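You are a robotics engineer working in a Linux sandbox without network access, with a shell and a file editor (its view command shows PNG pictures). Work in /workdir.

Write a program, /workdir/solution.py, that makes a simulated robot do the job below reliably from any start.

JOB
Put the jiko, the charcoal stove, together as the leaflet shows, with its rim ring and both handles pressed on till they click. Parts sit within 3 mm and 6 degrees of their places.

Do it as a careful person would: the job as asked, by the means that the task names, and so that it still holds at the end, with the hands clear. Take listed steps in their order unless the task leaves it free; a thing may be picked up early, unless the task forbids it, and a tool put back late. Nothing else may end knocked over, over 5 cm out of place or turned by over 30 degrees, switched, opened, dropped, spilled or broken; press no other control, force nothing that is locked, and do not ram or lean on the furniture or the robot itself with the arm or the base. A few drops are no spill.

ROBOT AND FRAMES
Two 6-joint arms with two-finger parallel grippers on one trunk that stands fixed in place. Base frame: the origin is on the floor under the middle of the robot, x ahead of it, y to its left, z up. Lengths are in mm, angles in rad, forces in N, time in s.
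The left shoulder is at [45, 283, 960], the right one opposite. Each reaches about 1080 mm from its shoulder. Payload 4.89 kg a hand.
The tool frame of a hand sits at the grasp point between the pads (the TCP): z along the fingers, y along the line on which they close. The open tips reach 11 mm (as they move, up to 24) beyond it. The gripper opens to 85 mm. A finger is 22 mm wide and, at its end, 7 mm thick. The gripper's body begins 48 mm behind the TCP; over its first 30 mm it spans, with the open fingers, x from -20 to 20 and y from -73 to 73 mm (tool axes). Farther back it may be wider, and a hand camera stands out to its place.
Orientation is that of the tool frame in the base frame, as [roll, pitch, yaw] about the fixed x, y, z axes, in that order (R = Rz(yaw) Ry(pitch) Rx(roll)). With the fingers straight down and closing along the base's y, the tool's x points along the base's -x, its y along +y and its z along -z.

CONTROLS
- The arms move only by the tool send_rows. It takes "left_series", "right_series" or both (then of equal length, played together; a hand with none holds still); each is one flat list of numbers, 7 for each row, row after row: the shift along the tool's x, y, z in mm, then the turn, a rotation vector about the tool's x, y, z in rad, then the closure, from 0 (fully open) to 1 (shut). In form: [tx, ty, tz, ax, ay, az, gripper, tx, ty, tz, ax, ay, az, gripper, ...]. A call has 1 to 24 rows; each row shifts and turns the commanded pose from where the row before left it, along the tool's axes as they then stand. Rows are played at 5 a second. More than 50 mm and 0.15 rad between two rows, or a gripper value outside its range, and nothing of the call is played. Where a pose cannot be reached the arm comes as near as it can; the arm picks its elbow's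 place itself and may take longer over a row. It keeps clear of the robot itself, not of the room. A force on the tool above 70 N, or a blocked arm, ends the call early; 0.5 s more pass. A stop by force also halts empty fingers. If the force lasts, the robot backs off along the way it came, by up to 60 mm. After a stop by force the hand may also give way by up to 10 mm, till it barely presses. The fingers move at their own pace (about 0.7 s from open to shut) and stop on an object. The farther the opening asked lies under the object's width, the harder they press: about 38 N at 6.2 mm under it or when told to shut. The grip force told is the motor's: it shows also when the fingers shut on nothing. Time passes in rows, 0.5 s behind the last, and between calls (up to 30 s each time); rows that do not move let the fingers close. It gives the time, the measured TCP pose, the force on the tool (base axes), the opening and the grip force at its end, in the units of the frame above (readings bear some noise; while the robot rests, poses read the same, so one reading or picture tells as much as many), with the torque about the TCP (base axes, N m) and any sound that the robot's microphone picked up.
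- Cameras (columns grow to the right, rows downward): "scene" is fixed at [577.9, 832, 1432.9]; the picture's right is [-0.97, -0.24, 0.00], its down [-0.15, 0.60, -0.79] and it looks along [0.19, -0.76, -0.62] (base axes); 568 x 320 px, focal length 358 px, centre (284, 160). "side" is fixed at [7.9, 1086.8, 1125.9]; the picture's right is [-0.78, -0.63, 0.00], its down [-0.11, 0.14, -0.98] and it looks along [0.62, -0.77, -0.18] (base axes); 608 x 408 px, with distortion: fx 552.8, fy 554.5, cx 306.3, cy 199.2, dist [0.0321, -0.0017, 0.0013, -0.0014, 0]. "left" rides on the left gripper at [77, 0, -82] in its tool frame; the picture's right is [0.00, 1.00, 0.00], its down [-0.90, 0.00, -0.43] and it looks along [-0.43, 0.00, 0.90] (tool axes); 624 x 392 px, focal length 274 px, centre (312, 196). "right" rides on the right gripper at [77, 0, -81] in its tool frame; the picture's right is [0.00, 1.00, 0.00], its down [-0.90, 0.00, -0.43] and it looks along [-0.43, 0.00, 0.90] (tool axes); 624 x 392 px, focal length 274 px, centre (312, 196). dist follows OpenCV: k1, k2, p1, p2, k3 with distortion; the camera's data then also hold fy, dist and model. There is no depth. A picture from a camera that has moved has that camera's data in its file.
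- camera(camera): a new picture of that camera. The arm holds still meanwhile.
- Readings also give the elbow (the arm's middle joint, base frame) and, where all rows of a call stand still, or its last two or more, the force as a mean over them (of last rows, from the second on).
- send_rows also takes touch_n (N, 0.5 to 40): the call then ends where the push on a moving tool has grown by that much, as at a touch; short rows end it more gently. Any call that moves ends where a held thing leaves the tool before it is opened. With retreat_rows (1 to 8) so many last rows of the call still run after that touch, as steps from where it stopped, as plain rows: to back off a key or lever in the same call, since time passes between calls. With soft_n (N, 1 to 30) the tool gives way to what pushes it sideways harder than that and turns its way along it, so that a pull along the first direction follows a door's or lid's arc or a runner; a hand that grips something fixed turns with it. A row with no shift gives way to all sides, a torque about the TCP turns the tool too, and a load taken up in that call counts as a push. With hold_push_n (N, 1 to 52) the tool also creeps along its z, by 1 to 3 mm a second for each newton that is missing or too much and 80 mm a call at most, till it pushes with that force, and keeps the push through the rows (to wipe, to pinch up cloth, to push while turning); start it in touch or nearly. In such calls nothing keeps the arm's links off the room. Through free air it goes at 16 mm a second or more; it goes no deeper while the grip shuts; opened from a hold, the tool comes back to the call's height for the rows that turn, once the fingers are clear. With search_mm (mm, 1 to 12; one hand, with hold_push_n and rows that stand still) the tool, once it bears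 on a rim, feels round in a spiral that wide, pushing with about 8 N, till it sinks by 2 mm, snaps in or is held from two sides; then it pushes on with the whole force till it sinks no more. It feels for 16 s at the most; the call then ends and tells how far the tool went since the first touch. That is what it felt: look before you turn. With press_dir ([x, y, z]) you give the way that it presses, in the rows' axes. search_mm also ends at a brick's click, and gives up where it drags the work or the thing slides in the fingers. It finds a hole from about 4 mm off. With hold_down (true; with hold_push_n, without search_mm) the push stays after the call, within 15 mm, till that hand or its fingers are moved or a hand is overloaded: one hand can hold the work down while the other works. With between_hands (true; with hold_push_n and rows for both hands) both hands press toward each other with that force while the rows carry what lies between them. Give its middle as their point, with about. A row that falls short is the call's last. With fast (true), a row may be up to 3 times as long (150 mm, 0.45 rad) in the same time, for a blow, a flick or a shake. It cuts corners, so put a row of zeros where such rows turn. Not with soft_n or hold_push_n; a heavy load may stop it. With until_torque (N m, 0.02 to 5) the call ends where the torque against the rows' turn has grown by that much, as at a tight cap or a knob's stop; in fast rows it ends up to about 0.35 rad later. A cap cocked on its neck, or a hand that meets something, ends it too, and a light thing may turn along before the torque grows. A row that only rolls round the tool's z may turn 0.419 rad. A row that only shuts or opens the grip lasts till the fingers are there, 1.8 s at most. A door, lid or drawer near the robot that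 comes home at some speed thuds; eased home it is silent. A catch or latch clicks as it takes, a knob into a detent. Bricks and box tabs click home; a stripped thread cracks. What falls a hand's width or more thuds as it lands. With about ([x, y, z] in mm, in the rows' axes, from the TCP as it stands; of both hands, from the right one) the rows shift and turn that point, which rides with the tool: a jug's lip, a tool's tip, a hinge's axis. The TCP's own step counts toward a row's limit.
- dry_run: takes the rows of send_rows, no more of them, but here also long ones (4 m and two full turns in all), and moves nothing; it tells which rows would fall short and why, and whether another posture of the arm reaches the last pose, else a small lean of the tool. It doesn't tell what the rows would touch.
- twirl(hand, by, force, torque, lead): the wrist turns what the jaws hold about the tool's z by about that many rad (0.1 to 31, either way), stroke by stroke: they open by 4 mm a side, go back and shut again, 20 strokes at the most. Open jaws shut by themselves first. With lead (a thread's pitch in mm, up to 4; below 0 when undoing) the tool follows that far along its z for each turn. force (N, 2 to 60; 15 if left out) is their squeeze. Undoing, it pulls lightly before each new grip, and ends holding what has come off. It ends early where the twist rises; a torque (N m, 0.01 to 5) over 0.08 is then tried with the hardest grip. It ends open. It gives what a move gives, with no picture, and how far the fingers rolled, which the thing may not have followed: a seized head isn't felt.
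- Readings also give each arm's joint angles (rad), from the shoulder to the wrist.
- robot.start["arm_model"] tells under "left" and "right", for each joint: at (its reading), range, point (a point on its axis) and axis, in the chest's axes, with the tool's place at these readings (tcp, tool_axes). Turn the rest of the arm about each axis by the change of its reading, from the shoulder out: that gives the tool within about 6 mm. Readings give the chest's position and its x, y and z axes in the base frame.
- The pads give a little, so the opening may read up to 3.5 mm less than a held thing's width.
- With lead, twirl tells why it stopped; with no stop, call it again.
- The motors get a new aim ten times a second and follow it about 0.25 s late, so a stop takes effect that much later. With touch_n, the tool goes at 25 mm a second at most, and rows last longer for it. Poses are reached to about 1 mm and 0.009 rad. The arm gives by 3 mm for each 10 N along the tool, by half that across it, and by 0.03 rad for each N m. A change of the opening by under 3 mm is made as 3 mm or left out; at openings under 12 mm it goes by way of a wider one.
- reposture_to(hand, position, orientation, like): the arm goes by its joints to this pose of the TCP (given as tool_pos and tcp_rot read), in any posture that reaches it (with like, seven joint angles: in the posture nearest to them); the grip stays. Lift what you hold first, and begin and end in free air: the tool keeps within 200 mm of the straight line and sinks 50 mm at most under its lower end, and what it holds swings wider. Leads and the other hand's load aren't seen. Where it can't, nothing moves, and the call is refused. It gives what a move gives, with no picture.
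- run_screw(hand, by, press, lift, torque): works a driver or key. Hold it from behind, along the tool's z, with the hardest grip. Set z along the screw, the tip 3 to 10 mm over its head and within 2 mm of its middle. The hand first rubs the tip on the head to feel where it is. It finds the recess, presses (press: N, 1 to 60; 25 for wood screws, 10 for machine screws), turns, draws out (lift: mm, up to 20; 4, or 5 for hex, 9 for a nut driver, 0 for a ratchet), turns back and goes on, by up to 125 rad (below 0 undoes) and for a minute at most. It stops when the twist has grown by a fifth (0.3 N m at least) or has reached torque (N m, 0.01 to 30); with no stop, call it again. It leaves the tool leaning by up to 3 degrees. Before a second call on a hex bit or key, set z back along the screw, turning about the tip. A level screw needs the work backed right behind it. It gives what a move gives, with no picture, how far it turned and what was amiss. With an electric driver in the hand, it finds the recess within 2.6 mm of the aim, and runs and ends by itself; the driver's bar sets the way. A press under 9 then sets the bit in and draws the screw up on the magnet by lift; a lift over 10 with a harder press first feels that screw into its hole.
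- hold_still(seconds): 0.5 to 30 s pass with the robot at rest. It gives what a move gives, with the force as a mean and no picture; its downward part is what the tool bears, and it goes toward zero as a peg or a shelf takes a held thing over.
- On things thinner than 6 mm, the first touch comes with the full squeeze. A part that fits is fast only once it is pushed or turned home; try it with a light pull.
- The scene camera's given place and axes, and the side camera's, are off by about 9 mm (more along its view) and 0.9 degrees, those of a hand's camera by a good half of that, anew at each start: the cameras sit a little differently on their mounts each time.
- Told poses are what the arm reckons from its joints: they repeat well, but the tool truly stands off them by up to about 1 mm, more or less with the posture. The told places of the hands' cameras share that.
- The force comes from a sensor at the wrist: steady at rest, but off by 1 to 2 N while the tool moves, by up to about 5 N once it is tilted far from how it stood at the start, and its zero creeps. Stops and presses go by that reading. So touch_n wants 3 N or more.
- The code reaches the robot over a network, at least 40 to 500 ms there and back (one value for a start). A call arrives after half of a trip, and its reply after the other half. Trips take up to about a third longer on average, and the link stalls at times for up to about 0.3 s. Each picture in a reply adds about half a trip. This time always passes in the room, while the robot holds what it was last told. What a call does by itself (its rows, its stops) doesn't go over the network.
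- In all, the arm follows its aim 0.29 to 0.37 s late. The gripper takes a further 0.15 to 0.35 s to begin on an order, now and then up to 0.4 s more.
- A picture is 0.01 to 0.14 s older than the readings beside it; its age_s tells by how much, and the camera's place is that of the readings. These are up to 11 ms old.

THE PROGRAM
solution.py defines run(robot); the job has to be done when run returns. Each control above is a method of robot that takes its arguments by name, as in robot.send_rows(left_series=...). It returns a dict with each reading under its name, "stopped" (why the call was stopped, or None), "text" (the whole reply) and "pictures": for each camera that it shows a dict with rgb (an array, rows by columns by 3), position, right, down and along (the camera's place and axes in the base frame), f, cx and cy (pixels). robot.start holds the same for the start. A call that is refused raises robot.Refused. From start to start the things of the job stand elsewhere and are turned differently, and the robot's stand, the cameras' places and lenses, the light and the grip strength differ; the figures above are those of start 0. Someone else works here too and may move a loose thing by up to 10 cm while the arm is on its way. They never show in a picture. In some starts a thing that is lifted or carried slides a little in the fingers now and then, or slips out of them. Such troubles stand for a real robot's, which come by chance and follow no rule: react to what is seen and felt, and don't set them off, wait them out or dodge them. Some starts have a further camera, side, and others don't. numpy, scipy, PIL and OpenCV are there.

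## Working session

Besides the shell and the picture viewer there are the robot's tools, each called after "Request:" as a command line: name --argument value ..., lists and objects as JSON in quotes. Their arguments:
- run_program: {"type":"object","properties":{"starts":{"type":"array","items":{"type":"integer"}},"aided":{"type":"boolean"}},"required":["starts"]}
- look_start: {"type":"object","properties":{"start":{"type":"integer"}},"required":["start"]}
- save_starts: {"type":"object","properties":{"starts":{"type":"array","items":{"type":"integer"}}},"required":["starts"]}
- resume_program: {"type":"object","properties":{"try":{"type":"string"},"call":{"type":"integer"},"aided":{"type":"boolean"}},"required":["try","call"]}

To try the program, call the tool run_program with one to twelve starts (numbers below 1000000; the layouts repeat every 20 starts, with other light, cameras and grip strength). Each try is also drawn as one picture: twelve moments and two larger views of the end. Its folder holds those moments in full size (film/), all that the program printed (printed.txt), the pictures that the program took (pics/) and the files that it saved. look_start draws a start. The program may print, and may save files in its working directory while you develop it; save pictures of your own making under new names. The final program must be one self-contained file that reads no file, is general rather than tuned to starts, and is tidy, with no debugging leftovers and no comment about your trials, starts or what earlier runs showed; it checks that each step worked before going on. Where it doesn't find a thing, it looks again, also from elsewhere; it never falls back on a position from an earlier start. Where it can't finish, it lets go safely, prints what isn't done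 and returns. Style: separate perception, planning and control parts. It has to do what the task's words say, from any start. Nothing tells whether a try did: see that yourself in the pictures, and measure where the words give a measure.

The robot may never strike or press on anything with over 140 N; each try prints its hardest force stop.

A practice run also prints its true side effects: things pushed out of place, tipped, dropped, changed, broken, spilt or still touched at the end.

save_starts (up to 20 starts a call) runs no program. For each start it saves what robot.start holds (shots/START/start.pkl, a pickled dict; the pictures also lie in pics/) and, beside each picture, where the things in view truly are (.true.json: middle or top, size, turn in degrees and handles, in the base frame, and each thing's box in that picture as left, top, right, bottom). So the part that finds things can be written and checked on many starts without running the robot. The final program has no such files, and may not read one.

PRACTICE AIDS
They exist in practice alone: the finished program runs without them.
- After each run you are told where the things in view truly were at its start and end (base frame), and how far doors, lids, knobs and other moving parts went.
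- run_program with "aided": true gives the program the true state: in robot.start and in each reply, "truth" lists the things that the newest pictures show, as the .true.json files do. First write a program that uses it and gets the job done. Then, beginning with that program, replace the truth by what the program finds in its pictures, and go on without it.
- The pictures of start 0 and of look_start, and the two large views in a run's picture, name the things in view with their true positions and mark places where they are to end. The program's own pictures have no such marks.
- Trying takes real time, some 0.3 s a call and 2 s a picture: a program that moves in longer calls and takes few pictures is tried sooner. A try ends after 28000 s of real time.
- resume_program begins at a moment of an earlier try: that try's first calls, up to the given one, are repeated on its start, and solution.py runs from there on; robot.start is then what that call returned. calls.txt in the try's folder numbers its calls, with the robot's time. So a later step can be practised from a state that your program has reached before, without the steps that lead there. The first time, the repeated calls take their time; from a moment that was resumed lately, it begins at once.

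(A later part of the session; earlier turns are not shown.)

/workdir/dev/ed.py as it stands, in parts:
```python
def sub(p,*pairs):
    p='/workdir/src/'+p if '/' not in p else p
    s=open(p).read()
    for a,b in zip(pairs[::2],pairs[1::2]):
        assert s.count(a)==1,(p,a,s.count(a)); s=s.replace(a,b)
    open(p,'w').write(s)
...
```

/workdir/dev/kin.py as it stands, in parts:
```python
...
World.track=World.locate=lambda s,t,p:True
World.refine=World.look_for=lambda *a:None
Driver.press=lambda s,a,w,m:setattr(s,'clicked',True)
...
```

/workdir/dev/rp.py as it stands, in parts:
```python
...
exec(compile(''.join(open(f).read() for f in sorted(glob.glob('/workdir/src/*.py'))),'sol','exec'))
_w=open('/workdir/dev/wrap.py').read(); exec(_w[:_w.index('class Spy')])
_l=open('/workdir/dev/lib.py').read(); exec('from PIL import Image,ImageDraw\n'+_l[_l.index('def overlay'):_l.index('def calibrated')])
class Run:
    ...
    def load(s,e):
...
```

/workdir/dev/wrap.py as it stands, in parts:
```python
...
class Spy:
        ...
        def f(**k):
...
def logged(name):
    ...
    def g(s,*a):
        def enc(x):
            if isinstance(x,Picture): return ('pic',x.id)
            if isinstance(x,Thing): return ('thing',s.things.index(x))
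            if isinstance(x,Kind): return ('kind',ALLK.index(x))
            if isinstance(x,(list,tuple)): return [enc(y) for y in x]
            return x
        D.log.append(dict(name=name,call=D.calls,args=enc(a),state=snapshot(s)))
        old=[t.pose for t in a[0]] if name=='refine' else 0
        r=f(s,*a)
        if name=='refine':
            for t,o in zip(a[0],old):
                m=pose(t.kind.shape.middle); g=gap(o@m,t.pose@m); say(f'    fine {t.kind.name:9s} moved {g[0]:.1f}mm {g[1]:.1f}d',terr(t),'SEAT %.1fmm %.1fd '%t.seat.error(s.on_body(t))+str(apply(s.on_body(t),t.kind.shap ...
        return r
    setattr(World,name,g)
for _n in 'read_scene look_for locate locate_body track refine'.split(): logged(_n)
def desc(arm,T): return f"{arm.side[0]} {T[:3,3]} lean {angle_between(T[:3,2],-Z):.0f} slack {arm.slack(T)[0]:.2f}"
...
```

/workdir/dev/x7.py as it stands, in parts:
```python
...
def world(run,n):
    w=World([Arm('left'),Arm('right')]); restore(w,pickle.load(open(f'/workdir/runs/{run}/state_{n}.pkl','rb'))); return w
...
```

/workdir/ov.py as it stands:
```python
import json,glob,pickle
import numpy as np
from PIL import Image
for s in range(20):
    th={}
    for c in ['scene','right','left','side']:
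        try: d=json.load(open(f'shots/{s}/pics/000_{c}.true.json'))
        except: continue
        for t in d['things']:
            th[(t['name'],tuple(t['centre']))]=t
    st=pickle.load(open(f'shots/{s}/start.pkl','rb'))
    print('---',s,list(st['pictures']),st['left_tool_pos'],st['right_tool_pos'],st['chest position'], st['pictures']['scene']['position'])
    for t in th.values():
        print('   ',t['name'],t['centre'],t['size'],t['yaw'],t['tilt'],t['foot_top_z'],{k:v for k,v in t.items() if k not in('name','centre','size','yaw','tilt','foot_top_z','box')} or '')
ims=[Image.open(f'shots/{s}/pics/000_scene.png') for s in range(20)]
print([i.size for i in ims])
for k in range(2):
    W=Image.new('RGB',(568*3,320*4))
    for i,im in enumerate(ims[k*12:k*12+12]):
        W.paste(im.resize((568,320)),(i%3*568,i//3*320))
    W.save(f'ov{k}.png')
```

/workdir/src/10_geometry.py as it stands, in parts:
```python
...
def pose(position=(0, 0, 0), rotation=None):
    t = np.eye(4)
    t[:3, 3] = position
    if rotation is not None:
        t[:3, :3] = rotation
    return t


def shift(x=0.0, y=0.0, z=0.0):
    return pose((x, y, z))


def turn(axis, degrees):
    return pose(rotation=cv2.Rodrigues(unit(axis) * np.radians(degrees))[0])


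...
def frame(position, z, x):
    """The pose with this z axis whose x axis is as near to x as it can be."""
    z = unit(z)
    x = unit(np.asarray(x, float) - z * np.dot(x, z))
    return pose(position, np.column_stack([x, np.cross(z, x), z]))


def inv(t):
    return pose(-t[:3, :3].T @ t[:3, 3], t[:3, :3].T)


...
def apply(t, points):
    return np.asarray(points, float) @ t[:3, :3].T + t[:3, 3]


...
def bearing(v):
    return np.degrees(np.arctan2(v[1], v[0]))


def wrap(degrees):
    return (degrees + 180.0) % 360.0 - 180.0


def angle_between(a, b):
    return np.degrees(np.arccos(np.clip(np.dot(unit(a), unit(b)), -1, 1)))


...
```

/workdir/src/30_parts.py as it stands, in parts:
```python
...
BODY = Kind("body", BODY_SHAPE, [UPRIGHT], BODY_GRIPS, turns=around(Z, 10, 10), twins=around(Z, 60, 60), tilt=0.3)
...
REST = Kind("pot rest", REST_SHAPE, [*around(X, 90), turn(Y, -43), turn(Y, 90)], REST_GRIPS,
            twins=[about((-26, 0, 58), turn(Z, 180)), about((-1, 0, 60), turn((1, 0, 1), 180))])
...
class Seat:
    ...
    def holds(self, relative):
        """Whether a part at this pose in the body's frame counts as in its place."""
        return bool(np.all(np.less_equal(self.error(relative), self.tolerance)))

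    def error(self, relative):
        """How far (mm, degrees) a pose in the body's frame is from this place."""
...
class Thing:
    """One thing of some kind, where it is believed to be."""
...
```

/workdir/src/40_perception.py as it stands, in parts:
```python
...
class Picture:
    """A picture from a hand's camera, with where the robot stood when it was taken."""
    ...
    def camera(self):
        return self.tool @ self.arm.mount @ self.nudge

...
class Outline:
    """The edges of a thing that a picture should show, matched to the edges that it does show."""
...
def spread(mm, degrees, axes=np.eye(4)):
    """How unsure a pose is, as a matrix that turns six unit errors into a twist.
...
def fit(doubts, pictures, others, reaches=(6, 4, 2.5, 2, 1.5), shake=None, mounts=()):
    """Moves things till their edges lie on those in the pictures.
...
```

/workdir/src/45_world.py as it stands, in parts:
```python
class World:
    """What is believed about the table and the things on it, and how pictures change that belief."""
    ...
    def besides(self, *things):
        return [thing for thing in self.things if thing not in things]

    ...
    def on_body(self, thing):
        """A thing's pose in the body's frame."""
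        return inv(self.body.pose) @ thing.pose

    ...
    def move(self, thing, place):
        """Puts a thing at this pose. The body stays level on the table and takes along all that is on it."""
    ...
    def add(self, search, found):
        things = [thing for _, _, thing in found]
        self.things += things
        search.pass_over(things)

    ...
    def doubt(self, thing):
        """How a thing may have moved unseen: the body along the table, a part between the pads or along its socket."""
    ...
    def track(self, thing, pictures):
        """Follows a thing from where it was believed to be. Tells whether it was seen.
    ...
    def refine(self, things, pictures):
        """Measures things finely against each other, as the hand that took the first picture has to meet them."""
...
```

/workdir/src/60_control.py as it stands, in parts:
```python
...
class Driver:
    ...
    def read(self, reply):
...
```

```bash
cd /workdir && cat dev/x8.py | head -30; cat > dev/x9.py <<'E'
# compare ways of measuring a seated part against the body
import sys
exec(open('/workdir/dev/rp.py').read())
def variants(w,thing,ps):
    out={}
    def go(bd,shake,flat=False,td=None):
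        b,t=Thing(BODY,w.body.pose),Thing(thing.kind,thing.pose)
        fit({t:w.doubt(thing) if td is None else td,b:bd},ps,w.besides(thing,w.body),(4,2.5,2,1.5),shake)
        bp=shift(*b.pose[:2,3],w.table)@turn(Z,bearing(b.pose[:3,0])) if flat else b.pose
        rel=inv(bp)@t.pose; m=thing.kind.shape.middle
        return np.r_[apply(rel,m)-apply(thing.seat.poses[0],m),thing.seat.error(rel)[1]]
    out['now']=go(w.doubt(w.body),{**dict.fromkeys(ps,spread(1.2,0.2)),ps[0]:spread(0.1,0.03)},True)
    out['rel']=go(spread((2,2,2),(0.15,0.15,1.5)),dict.fromkeys(ps,spread(1.2,0.2)))
    out['rel2']=go(spread((2,2,2),(0.3,0.3,1.5)),dict.fromkeys(ps,spread(2,0.3)))
    out['flat']=go(w.doubt(w.body),dict.fromkeys(ps,spread(1.2,0.2)),True)
    return out
res=[]
for name in sys.argv[2:]:
    r=Run(name)
    for e in r.log:
        if e['name']=='refine' and len(e['args'][0])==2 and e['state']['things'][e['args'][0][0][1]][2] is not None:
            w,a,ps=r.load(e); th=a[0][0]
            res.append((name,e['call'],th.kind.name,th.clicked,len(ps),variants(w,th,ps)))
pickle.dump(res,open(sys.argv[1],'wb'))
E
ls runs | tr '\n' ' '; du -sh runs; df -h . | tail -1
```

```text
import pickle,glob,re,numpy as np,sys
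np.set_printoptions(precision=1,suppress=True,linewidth=200)
for d in sorted(glob.glob(f'/workdir/runs/{sys.argv[1]}*')):
    s=pickle.load(open(sorted(glob.glob(d+'/state_*.pkl'))[0],'rb')); E={}
    for l in open(d+'/log.txt'):
        m=re.search(r'(see|fine) (.*?) +[-\d].*err \[(.*?)\]',l)
        if m: E.setdefault(m[2].replace(' moved','').strip(),[]).append([float(x) for x in m[3].split()])
    print(d[-3:],'table %.1f'%s['table'],' '.join(f"{k[-4:]} {np.median(v,axis=0)}" for k,v in E.items() if 'moved' not in k))
002_start0 003_start1 004_start1 005_start1 006_start1 007_start1 008_start1 009_start1 010_start10 010_start13 010_start14 010_start2 011_start103 011_start104 011_start105 011_start106 011_start107 011_start108 011_start109 011_start112 011_start115 011_start116 011_start117 011_start119 012_start0 012_start1 012_start13 012_start5 013_start13 014_start1 014_start13 015_start200 015_start202 015_start203 015_start204 015_start205 015_start206 015_start207 015_start208 015_start209 015_start213 016_start222 016_start223 016_start224 016_start227 016_start230 016_start231 016_start232 016_start234 016_start235 016_start236 016_start237 016_start238 017_start240 017_start241 017_start242 017_start245 017_start246 017_start248 017_start249 017_start251 017_start252 017_start253 017_start255 017_start259 018_start260 018_start261 018_start262 018_start263 018_start264 018_start265 018_start266 018_start267 018_start268 018_start269 018_start270 018_start271 019_start268 020_start272 020_start273 020_start274 020_start275 020_start276 020_start277 020_start278 020_start279 020_start280 020_start281 020_start282 020_start283 021_start275 021_start280 4.0G	runs
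/dev/vda        252G  5.6G   76G   7% /
```

```bash
cd /workdir && (OMP_NUM_THREADS=1 python dev/x9.py /tmp/a.pkl 021_start275 $(ls runs | grep ^018) $(ls runs | grep ^016 | head -6) > /tmp/a.log 2>&1 & OMP_NUM_THREADS=1 python dev/x9.py /tmp/b.pkl 021_start280 $(ls runs | grep ^017) $(ls runs | grep ^016 | tail -6) > /tmp/b.log 2>&1; wait); cat /tmp/a.log /tmp/b.log | tail; cat > dev/x9s.py <<'E'
import pickle,numpy as np,collections
np.set_printoptions(precision=1,suppress=True,linewidth=200)
R=pickle.load(open('/tmp/a.pkl','rb'))+pickle.load(open('/tmp/b.pkl','rb'))
K=collections.defaultdict(list)
for r in R: K[r[2]+(' clicked' if r[3] else '')].append(r)
for k,rs in K.items():
    print(k,len(rs))
    for v in rs[0][5]:
        E=np.array([r[5][v] for r in rs]); n=np.linalg.norm(E[:,:3],axis=1)
        print(f'   {v:5s} mean',E.mean(0),'sd',E.std(0),'norm 50/90/99/max',np.percentile(n,[50,90,99,100]),'deg max %.1f'%E[:,3].max(),'over2.4:',(n>2.4).sum())
E
python dev/x9s.py
```

```text
ash pan 77
   now   mean [ 0.3 -0.1  0.5  0.4] sd [0.7 0.3 0.5 0.2] norm 50/90/99/max [1.  1.6 2.3 2.6] deg max 1.2 over2.4: 1
   rel   mean [ 0.3 -0.1  0.2  0.4] sd [0.7 0.3 0.3 0.2] norm 50/90/99/max [0.9 1.3 1.8 1.8] deg max 1.2 over2.4: 0
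   rel2  mean [ 0.4 -0.1  0.2  0.4] sd [0.7 0.3 0.3 0.2] norm 50/90/99/max [0.9 1.3 1.8 1.8] deg max 1.2 over2.4: 0
   flat  mean [ 0.3 -0.1  0.4  0.4] sd [0.7 0.3 0.4 0.2] norm 50/90/99/max [0.9 1.4 2.  2.1] deg max 1.3 over2.4: 0
clay liner 39
   now   mean [-0.2  0.5  0.6  0.1] sd [0.3 0.9 0.2 0. ] norm 50/90/99/max [1.3 1.7 1.8 1.8] deg max 0.2 over2.4: 0
   rel   mean [-0.1  0.5  0.2  0. ] sd [0.4 0.9 0.  0. ] norm 50/90/99/max [1.2 1.6 1.7 1.7] deg max 0.1 over2.4: 0
   rel2  mean [-0.1  0.5  0.2  0. ] sd [0.4 0.9 0.  0. ] norm 50/90/99/max [1.2 1.6 1.7 1.7] deg max 0.1 over2.4: 0
   flat  mean [-0.2  0.5  0.4  0. ] sd [0.3 0.9 0.1 0. ] norm 50/90/99/max [1.2 1.6 1.7 1.8] deg max 0.1 over2.4: 0
grate 38
   now   mean [0.1 0.4 0.3 2. ] sd [1.3 1.2 0.6 0.7] norm 50/90/99/max [1.7 2.8 3.2 3.3] deg max 3.0 over2.4: 6
   rel   mean [0.1 0.4 0.2 1.9] sd [1.3 1.1 0.4 0.7] norm 50/90/99/max [1.6 2.7 3.2 3.3] deg max 2.9 over2.4: 6
   rel2  mean [0.1 0.4 0.2 1.9] sd [1.3 1.1 0.4 0.7] norm 50/90/99/max [1.6 2.7 3.2 3.3] deg max 2.8 over2.4: 5
   flat  mean [0.1 0.4 0.3 2. ] sd [1.4 1.1 0.4 0.7] norm 50/90/99/max [1.7 2.7 3.3 3.3] deg max 3.0 over2.4: 6
rim ring 38
   now   mean [-0.1  0.   1.8  0.1] sd [0.3 0.2 0.2 0.1] norm 50/90/99/max [1.8 2.1 2.2 2.2] deg max 0.4 over2.4: 0
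   rel   mean [0.  0.1 1.4 0.1] sd [0.3 0.3 0.1 0. ] norm 50/90/99/max [1.4 1.5 1.6 1.6] deg max 0.2 over2.4: 0
   rel2  mean [0.  0.1 1.4 0.1] sd [0.3 0.3 0.1 0.1] norm 50/90/99/max [1.4 1.5 1.6 1.6] deg max 0.3 over2.4: 0
   flat  mean [0.  0.1 1.5 0.1] sd [0.3 0.3 0.1 0. ] norm 50/90/99/max [1.5 1.7 1.8 1.8] deg max 0.2 over2.4: 0
rim ring clicked 38
   now   mean [-0.1 -0.1  0.6  0.1] sd [0.1 0.1 0.3 0.1] norm 50/90/99/max [0.7 1.  1.1 1.1] deg max 0.3 over2.4: 0
   rel   mean [ 0.  -0.   0.1  0.1] sd [0.1 0.  0.1 0. ] norm 50/90/99/max [0.1 0.2 0.3 0.3] deg max 0.2 over2.4: 0
   rel2  mean [0.  0.  0.1 0.1] sd [0.1 0.  0.1 0. ] norm 50/90/99/max [0.1 0.2 0.2 0.3] deg max 0.2 over2.4: 0
   flat  mean [-0.  -0.   0.3  0.1] sd [0.1 0.1 0.1 0.1] norm 50/90/99/max [0.4 0.5 0.5 0.5] deg max 0.3 over2.4: 0
pot rest 229
   now   mean [-0.   0.1  0.7  0.7] sd [0.4 0.4 0.6 0.6] norm 50/90/99/max [0.9 1.4 2.7 5. ] deg max 3.4 over2.4: 4
   rel   mean [-0.   0.   0.4  0.7] sd [0.4 0.4 0.5 0.6] norm 50/90/99/max [0.6 1.1 2.5 3.1] deg max 3.9 over2.4: 3
   rel2  mean [-0.  -0.   0.4  0.7] sd [0.4 0.4 0.5 0.6] norm 50/90/99/max [0.6 1.1 2.3 2.9] deg max 3.3 over2.4: 1
   flat  mean [-0.   0.1  0.5  0.7] sd [0.4 0.4 0.5 0.6] norm 50/90/99/max [0.8 1.3 2.3 2.7] deg max 3.6 over2.4: 2
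handle clicked 76
   now   mean [0.  0.1 0.1 0.6] sd [0.4 0.2 0.5 0.5] norm 50/90/99/max [0.5 1.1 1.7 2.5] deg max 3.8 over2.4: 1
   rel   mean [0.1 0.1 0.1 0.6] sd [0.4 0.2 0.4 0.3] norm 50/90/99/max [0.5 0.9 1.4 1.6] deg max 1.4 over2.4: 0
   rel2  mean [0.1 0.1 0.1 0.6] sd [0.4 0.2 0.4 0.3] norm 50/90/99/max [0.5 0.9 1.3 1.6] deg max 1.5 over2.4: 0
   flat  mean [0.1 0.1 0.2 0.6] sd [0.4 0.2 0.3 0.3] norm 50/90/99/max [0.5 0.8 1.2 1.3] deg max 1.4 over2.4: 0
handle 1
   now   mean [-0.2  0.5  0.9  1.1] sd [0. 0. 0. 0.] norm 50/90/99/max [1. 1. 1. 1.] deg max 1.1 over2.4: 0
   rel   mean [0.  0.5 1.5 1.1] sd [0. 0. 0. 0.] norm 50/90/99/max [1.5 1.5 1.5 1.5] deg max 1.1 over2.4: 0
   rel2  mean [0.1 0.3 1.4 1.1] sd [0. 0. 0. 0.] norm 50/90/99/max [1.5 1.5 1.5 1.5] deg max 1.1 over2.4: 0
   flat  mean [-0.   0.4  1.2  1.1] sd [0. 0. 0. 0.] norm 50/90/99/max [1.3 1.3 1.3 1.3] deg max 1.1 over2.4: 0
```

```bash
cd /workdir && python - <<'E'
import pickle,numpy as np
np.set_printoptions(precision=1,suppress=True,linewidth=200)
R=pickle.load(open('/tmp/a.pkl','rb'))+pickle.load(open('/tmp/b.pkl','rb'))
for r in R:
    e=r[5]['rel2']
    if (r[2]=='pot rest' and (np.linalg.norm(e[:3])>1.5 or e[3]>2.5)) or (r[2]=='grate' and np.linalg.norm(e[:3])>2.4): print(r[:5],e,r[5]['now'])
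E
cat dev/ov.py
```

```text
('021_start275', 194, 'grate', False, 3) [-2.4  2.   0.   2.1] [-2.5  2.  -0.2  2. ]
('018_start260', 253, 'pot rest', False, 3) [-0.8  0.9  1.1  2.7] [-0.5  1.   1.1  2.9]
('018_start262', 502, 'pot rest', False, 4) [1.5 0.1 0.5 2.6] [1.5 0.2 0.8 2.5]
('018_start265', 445, 'pot rest', False, 4) [ 0.8  0.4 -2.1  1.1] [ 0.5  0.6 -1.7  1.7]
('018_start269', 154, 'grate', False, 3) [-1.   2.7  0.1  2.6] [-1.   2.8  0.2  2.8]
('018_start270', 258, 'pot rest', False, 3) [-1.   1.   0.9  2.3] [-0.8  1.1  0.7  2.7]
('016_start223', 254, 'pot rest', False, 3) [-1.3  0.2 -0.7  0.3] [-0.7  0.3  0.6  0.4]
('016_start231', 466, 'pot rest', False, 4) [-0.8  0.4 -2.1  1.2] [-0.7 -0.3 -1.   2.9]
('017_start240', 156, 'grate', False, 3) [ 2.8 -1.6  0.2  2.8] [ 2.5 -2.1  0.4  3. ]
('017_start240', 429, 'pot rest', False, 4) [ 0.2 -0.  -2.9  3.3] [ 0.2  0.1 -2.5  3.4]
('017_start246', 459, 'pot rest', False, 4) [-1.   0.7  0.9  2.4] [-0.7  0.8  1.6  2.3]
('017_start253', 164, 'grate', False, 3) [-2.1  0.9 -1.8  0.6] [-2.1  0.9 -2.   0.4]
('017_start253', 431, 'pot rest', False, 4) [ 0.4  0.5 -2.2  0.5] [0.4 0.3 0.8 0.5]
('016_start235', 176, 'grate', False, 3) [-1.6  2.   0.1  2.1] [-1.7  2.1 -0.2  2.2]
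('016_start235', 289, 'pot rest', False, 3) [-0.9  1.   0.8  2.6] [-1.   1.2  0.2  2.6]
# usage: ov.py run call[:name] ... : raw + overlay of the logged perception call's pictures
exec(open('/workdir/dev/rp.py').read())
r=Run(sys.argv[1]); ims=[]; lab=[]; S=int(os.environ.get('S',1))
for c in sys.argv[2:]:
    call,_,name=c.partition(':'); es=[e for e in r.log if e['call']==int(call) and name in('',e['name'])]; e=es[-1]
    w,a,ps=r.load(e); w2=r.load(r.after(e))[0]; t=a[0][0] if isinstance(a[0],list) else a[0]
    for p in ps:
        crop=(t.middle,(624,392)) if S>1 and isinstance(t,Thing) else None
        if os.environ.get('RAW','1')=='1': ims.append(overlay(p,[],S,crop,.7).copy()); lab.append(f'{call} {p.arm.side}')
        if os.environ.get('OV','1')=='1': ims.append(overlay(p,w2.things,S,crop,.7).copy()); lab.append(f"{call} {e['name']}")
sheet(ims,int(os.environ.get('C',2)),labels=lab)
```

```bash
cd /workdir && tail -3 solution.py | cut -c1-120 && cat src/*.py | diff - bak/final_a.py && echo "src == final_a" ; grep -n "holds\|\.tries\|refine" src/*.py; cat dev/ed.py
```

```text
    try: job.run()
    except Exception: traceback.print_exc(); print(traceback.format_exc())
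    save(); import resource; say('END rss',resource.getrusage(0).ru_maxrss//1024)
src == final_a
src/10_geometry.py:95:    """For each ball that holds some of the points: its number and theirs."""
src/30_parts.py:173:    def holds(self, relative):
src/30_parts.py:212:        self.tries = 0  # how often a hand has gone for it
src/45_world.py:70:        thing.pose, thing.tries = shift(z=-drop) @ thing.pose, 0
src/45_world.py:171:    def refine(self, things, pictures):
src/50_planning.py:274:    """The pose, in the body's frame, in which the arm can seat its load as it holds it; or None."""
src/70_job.py:109:        thing = min(world.loose(kind), key=lambda thing: (not world.is_over_body(thing), thing.tries,
src/70_job.py:111:        thing.tries += 1
src/70_job.py:141:        world.refine([thing], [*pictures, *earlier])
src/70_job.py:172:        if seat.holds(self.world.on_body(thing)):
src/70_job.py:235:            holds = {arm: inv(places[0]) @ arm.pose for arm in hands}
src/70_job.py:239:            self.driver.play({arm: course @ hold for arm, hold in holds.items()})
src/70_job.py:242:            world.move(world.body, arm.pose @ inv(holds[arm]))
src/70_job.py:255:        world.refine([thing, world.body], pictures)
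src/70_job.py:322:        world.refine([thing, world.body], pictures)
src/70_job.py:323:        return thing.seat.holds(world.on_body(thing))
src/70_job.py:332:            thing.seat, thing.tries = None, -1
def sub(p,*pairs):
    p='/workdir/src/'+p if '/' not in p else p
    s=open(p).read()
    for a,b in zip(pairs[::2],pairs[1::2]):
        assert s.count(a)==1,(p,a,s.count(a)); s=s.replace(a,b)
    open(p,'w').write(s)
def between(p,a,b,new):
    p='/workdir/src/'+p if '/' not in p else p
    s=open(p).read(); assert s.count(a)==1,(a,s.count(a)); i=s.index(a); j=s.index(b,i+1) if b else len(s); open(p,'w').write(s[:i]+new+s[j:])
```

```bash
cd /workdir && S=2 C=4 RAW=0 python - <<'E'
import sys,os
exec(open('/workdir/dev/rp.py').read())
# which of the end-of-job looks at the pot rests are off, and how far away were the cameras?
for name,call in (('017_start240',429),('018_start265',445),('021_start280',460),('021_start280',464),('021_start280',478)):
    r=Run(name)
    for e in r.log:
        if e['name']=='refine' and e['call']==call:
            w,a,ps=r.load(e); th=a[0][0]
            if th.kind is REST:
                b,t=Thing(BODY,w.body.pose),Thing(th.kind,th.pose)
                fit({t:w.doubt(th),b:spread(2,(.3,.3,1.5))},ps,w.besides(th,w.body),(4,2.5,2,1.5),dict.fromkeys(ps,spread(2,.3)))
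                rel=inv(b.pose)@t.pose; m=th.kind.shape.middle
                print(name,call,th.seat.name,'off',apply(rel,m)-apply(th.seat.poses[0],m),'views (dist,elev,points)',
                      [(round(np.linalg.norm(p.camera[:3,3]-th.middle)),round(90-angle_between(p.camera[:3,3]-th.middle,Z)),len(Outline(p,th,w.things).points)) for p in ps])
E
```

```text
017_start240 429 back pot rest off [ 0.2 -0.  -2.9] views (dist,elev,points) [(316, 24, 53), (394, 28, 0), (206, 63, 77), (300, 26, 54)]
018_start265 445 back pot rest off [ 0.8  0.4 -2.1] views (dist,elev,points) [(315, 24, 53), (314, 25, 0), (206, 63, 78), (301, 26, 54)]
018_start265 445 left pot rest off [ 0.2 -0.5  0.5] views (dist,elev,points) [(189, 42, 165), (273, 28, 83), (229, 52, 94), (181, 44, 167)]
018_start265 445 right pot rest off [-0.3 -0.2  0.2] views (dist,elev,points) [(274, 27, 63), (189, 43, 166), (281, 40, 16), (293, 26, 58)]
021_start280 460 back pot rest off [ 0.2 -0.3  0.7] views (dist,elev,points) [(314, 23, 57), (393, 27, 0), (202, 62, 131), (295, 24, 66)]
021_start280 464 back pot rest off [ 0.2 -0.5  0.6] views (dist,elev,points) [(295, 24, 65), (195, 56, 101), (204, 44, 173)]
021_start280 478 back pot rest off [-0.1 -0.5  0.6] views (dist,elev,points) [(207, 44, 114), (198, 47, 102), (268, 82, 90)]
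```

```bash
cd /workdir && cp -r src bak/src_020 && cat > /tmp/e.py <<'E'
exec(open('dev/ed.py').read())
sub('30_parts.py',
'''    def holds(self, relative):
        """Whether a part at this pose in the body's frame counts as in its place."""
        return bool(np.all(np.less_equal(self.error(relative), self.tolerance)))
''','''    def holds(self, relative, refits=0):
        """Whether a part at this pose in the body's frame counts as in its place.

        A small error that outlasts fitting the part again is more and more likely one of measuring.
        """
        return bool(np.all(np.less_equal(self.error(relative), np.add(self.tolerance, 0.4 * refits))))
''',
'''        self.tries = 0  # how often a hand has gone for it
''','''        self.tries = 0  # how often a hand has gone for it
        self.refits = 0  # how often it was put on the stove and then found out of its place
''')
s=open('src/45_world.py').read().rstrip('\n')+'''

    def gauge(self, thing, pictures):
        """Measures a part on the stove against the body alone, so that errors in the cameras' places cancel out."""
        part, body = Thing(thing.kind, thing.pose), Thing(BODY, self.body.pose)
        fit({part: self.doubt(thing), body: spread(2, (0.3, 0.3, 1.5))}, pictures, self.besides(thing, self.body),
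            (4, 2.5, 2, 1.5), dict.fromkeys(pictures, spread(2, 0.3)))
        self.move(self.body, body.pose)
        thing.pose = self.body.pose @ inv(body.pose) @ part.pose


'''
open('src/45_world.py','w').write(s)
sub('70_job.py',
'''        if seat.holds(self.world.on_body(thing)):
''','''        if seat.holds(self.world.on_body(thing), thing.refits):
''',
'''        world.refine([thing, world.body], pictures)
        return thing.seat.holds(world.on_body(thing))
''','''        world.gauge(thing, pictures)
        return thing.seat.holds(world.on_body(thing), thing.refits)
''',
'''            thing.seat, thing.tries = None, -1
''','''            thing.seat, thing.tries, thing.refits = None, -1, thing.refits + 1
''')
sub('dev/wrap.py',
'''        old=[t.pose for t in a[0]] if name=='refine' else 0
        r=f(s,*a)
        if name=='refine':
            for t,o in zip(a[0],old):''','''        ts=a[0] if name=='refine' else [a[0]] if name=='gauge' else []
        old=[t.pose for t in ts]
        r=f(s,*a)
        if ts:
            for t,o in zip(ts,old):''',
"track refine'.split()","track refine gauge'.split()")
sub('dev/kin.py',"World.refine=World.look_for=","World.refine=World.gauge=World.look_for=")
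E
python /tmp/e.py && ./mk.sh && python dev/kin.py 15 | tail -2 && python - <<'E'
exec(open('/workdir/dev/rp.py').read())
for name in ('021_start275','021_start280'):
    r=Run(name); out=[]
    for e in r.log:
        if e['name']=='refine' and len(e['args'][0])==2 and e['state']['things'][e['args'][0][0][1]][2] is not None:
            w,a,ps=r.load(e); th=a[0][0]; w.gauge(th,ps); out.append('%s %.1f'%(th.kind.name.split()[-1],th.seat.error(w.on_body(th))[0]))
    print(name,', '.join(out))
E
```

```text
       plan_route -> None 0.9s
   t 703 calls 244 pics 137 body [795.  -0.] -90 cpu {'route': 3, 'stand': 0, 'hands': 2, 'carry': 0, 'view': 13, 'handover': 1, 'pick': 4, 'exit': 0, 'seating': 0}
021_start275 pan 1.0, liner 1.1, liner 1.2, grate 3.1, ring 1.4, ring 0.2, rest 0.7, rest 0.4, rest 0.5, handle 0.5, handle 0.6, pan 0.6, rest 0.8, rest 0.5, rest 0.7
021_start280 pan 1.0, pan 1.2, liner 1.4, grate 1.5, ring 1.4, ring 0.2, rest 0.8, rest 0.8, rest 0.2, handle 0.5, handle 0.5, handle 0.9, pan 1.0, rest 0.8, rest 0.8, rest 0.7, pan 1.2, rest 0.5, rest 0.7, rest 0.5
```

```bash
cd /workdir && ls runs/020_start275/pics | sed -n 175,200p | tr '\n' ' '; cat runs/020_start275/pics/$(ls runs/020_start275/pics | grep json | sed -n 90p); echo; cat runs/020_start275/pics/000_left.json; grep -n camera runs/020_start275/calls.txt | awk '{print NR":"$1}' | sed 's/:[0-9]*:/:/' | sed -n 70,135p | tr '\n' ' '
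```

```text
295_left.json 295_left.png 298_left.json 298_left.png 299_right.json 299_right.png 303_left.json 303_left.png 304_right.json 304_right.png 306_right.json 306_right.png 316_left.json 316_left.png 317_right.json 317_right.png 319_right.json 319_right.png 321_left.json 321_left.png 323_left.json 323_left.png 325_left.json 325_left.png 327_left.json 327_left.png {"position": [629.3, -63.0, 1030.4], "right": [0.1357, 0.7998, 0.5848], "down": [0.4878, -0.5677, 0.6633], "along": [0.8624, 0.1952, -0.4671], "f": 273.8, "cx": 312.0, "cy": 196.0, "age_s": 0.101}
{"position": [458.5, 170.0, 1186.1], "right": [-0.0023, 1.0, 0.0016], "down": [0.9014, 0.0014, 0.433], "along": [0.433, 0.0025, -0.9014], "f": 273.8, "cx": 312.0, "cy": 196.0, "age_s": 0.113}70:216 71:218 72:226 73:227 74:229 75:231 76:234 77:236 78:238 79:240 80:242 81:244 82:246 83:248 84:256 85:259 86:260 87:264 88:265 89:267 90:276 91:277 92:279 93:281 94:283 95:285 96:287 97:289 98:291 99:293 100:295 101:297 102:305 103:309 104:310 105:313 106:314 107:316 108:324 109:325 110:327 111:329 112:331 113:333 114:335 115:337 116:339 117:341 118:343 119:345 120:353 121:357 122:358 123:362 124:363 125:365 126:374 127:375 128:377 129:379 130:381 131:383 132:385 133:387 134:389 135:391 
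```

```bash
cd /workdir && cat > /tmp/r275.py <<'E'
exec(open('/workdir/dev/rp.py').read())
r=Run('021_start275'); e=[x for x in r.log if x['name']=='refine' and x['call']==232][0]
d='/workdir/runs/020_start275/pics/'
fs=[f for f in sorted(glob.glob(d+'*.png')) if ('left' in f or 'right' in f) and not os.path.basename(f).startswith('000')]
calls=[int(l.split()[0]) for l in open('/workdir/runs/020_start275/calls.txt') if 'camera' in l]
print(len(fs),len(calls)); byc=dict(zip(calls,fs[len(fs)-len(calls):]))
def cam(j): return frame(j['position'],j['along'],j['right'])
st=pickle.load(open('/workdir/shots/15/start.pkl','rb'))
def nominal(side):
    p=[q for q in r.pics if q['side']==side][0]; return inv(p['arms'][side=='right'][0])@cam(p['cam'])
def picture(w,c):
    for cc in sorted(k for k in byc if k<=c+1 and k>c-40 and (k<=c or k==c+1)):
        a=w.arms['right' in byc[cc]]; a.pose=cam(json.load(open(byc[cc][:-3]+'json')))@inv(nominal(a.side))
    a=w.arms['right' in byc[c]]; j=json.load(open(byc[c][:-3]+'json')); a.pose=cam(j)@inv(nominal(a.side))
    return Picture(dict(j,rgb=np.array(Image.open(byc[c]).convert('RGB'))),a,w.arms)
for group in ((226,227,229),(238,240,242),(276,277,279),(287,289,291),(324,325,327),(335,337,339),(374,375,377),(385,387,389)):
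    out=[]
    for way in ('old','new'):
        w,a,_=r.load(e); th=a[0][0]
        w.move(w.body,shift(794.1,0,w.table)@turn(Z,-89)); th.pose=w.body.pose@shift(z=110)
        ps=[picture(w,c) for c in group]
        ok=World.track.__wrapped__(w,w.body,ps) if hasattr(World.track,'__wrapped__') else w.track(w.body,ps); ok=ok and w.track(th,ps)
        w.refine([th,w.body],ps) if way=='old' else w.gauge(th,ps)
        out.append(f'{way}: seen {ok} off {th.seat.error(w.on_body(th))[0]:.1f} mm')
    print(group,*out)
E
python /tmp/r275.py
```

```text
242 242
(226, 227, 229) old: seen True off 3.4 mm new: seen True off 1.5 mm
(238, 240, 242) old: seen True off 2.0 mm new: seen True off 1.3 mm
(276, 277, 279) old: seen True off 3.4 mm new: seen True off 1.3 mm
(287, 289, 291) old: seen True off 2.9 mm new: seen True off 1.4 mm
(324, 325, 327) old: seen True off 3.7 mm new: seen True off 1.4 mm
(335, 337, 339) old: seen True off 3.1 mm new: seen True off 1.4 mm
(374, 375, 377) old: seen True off 3.5 mm new: seen True off 1.4 mm
(385, 387, 389) old: seen True off 2.9 mm new: seen True off 1.5 mm
```

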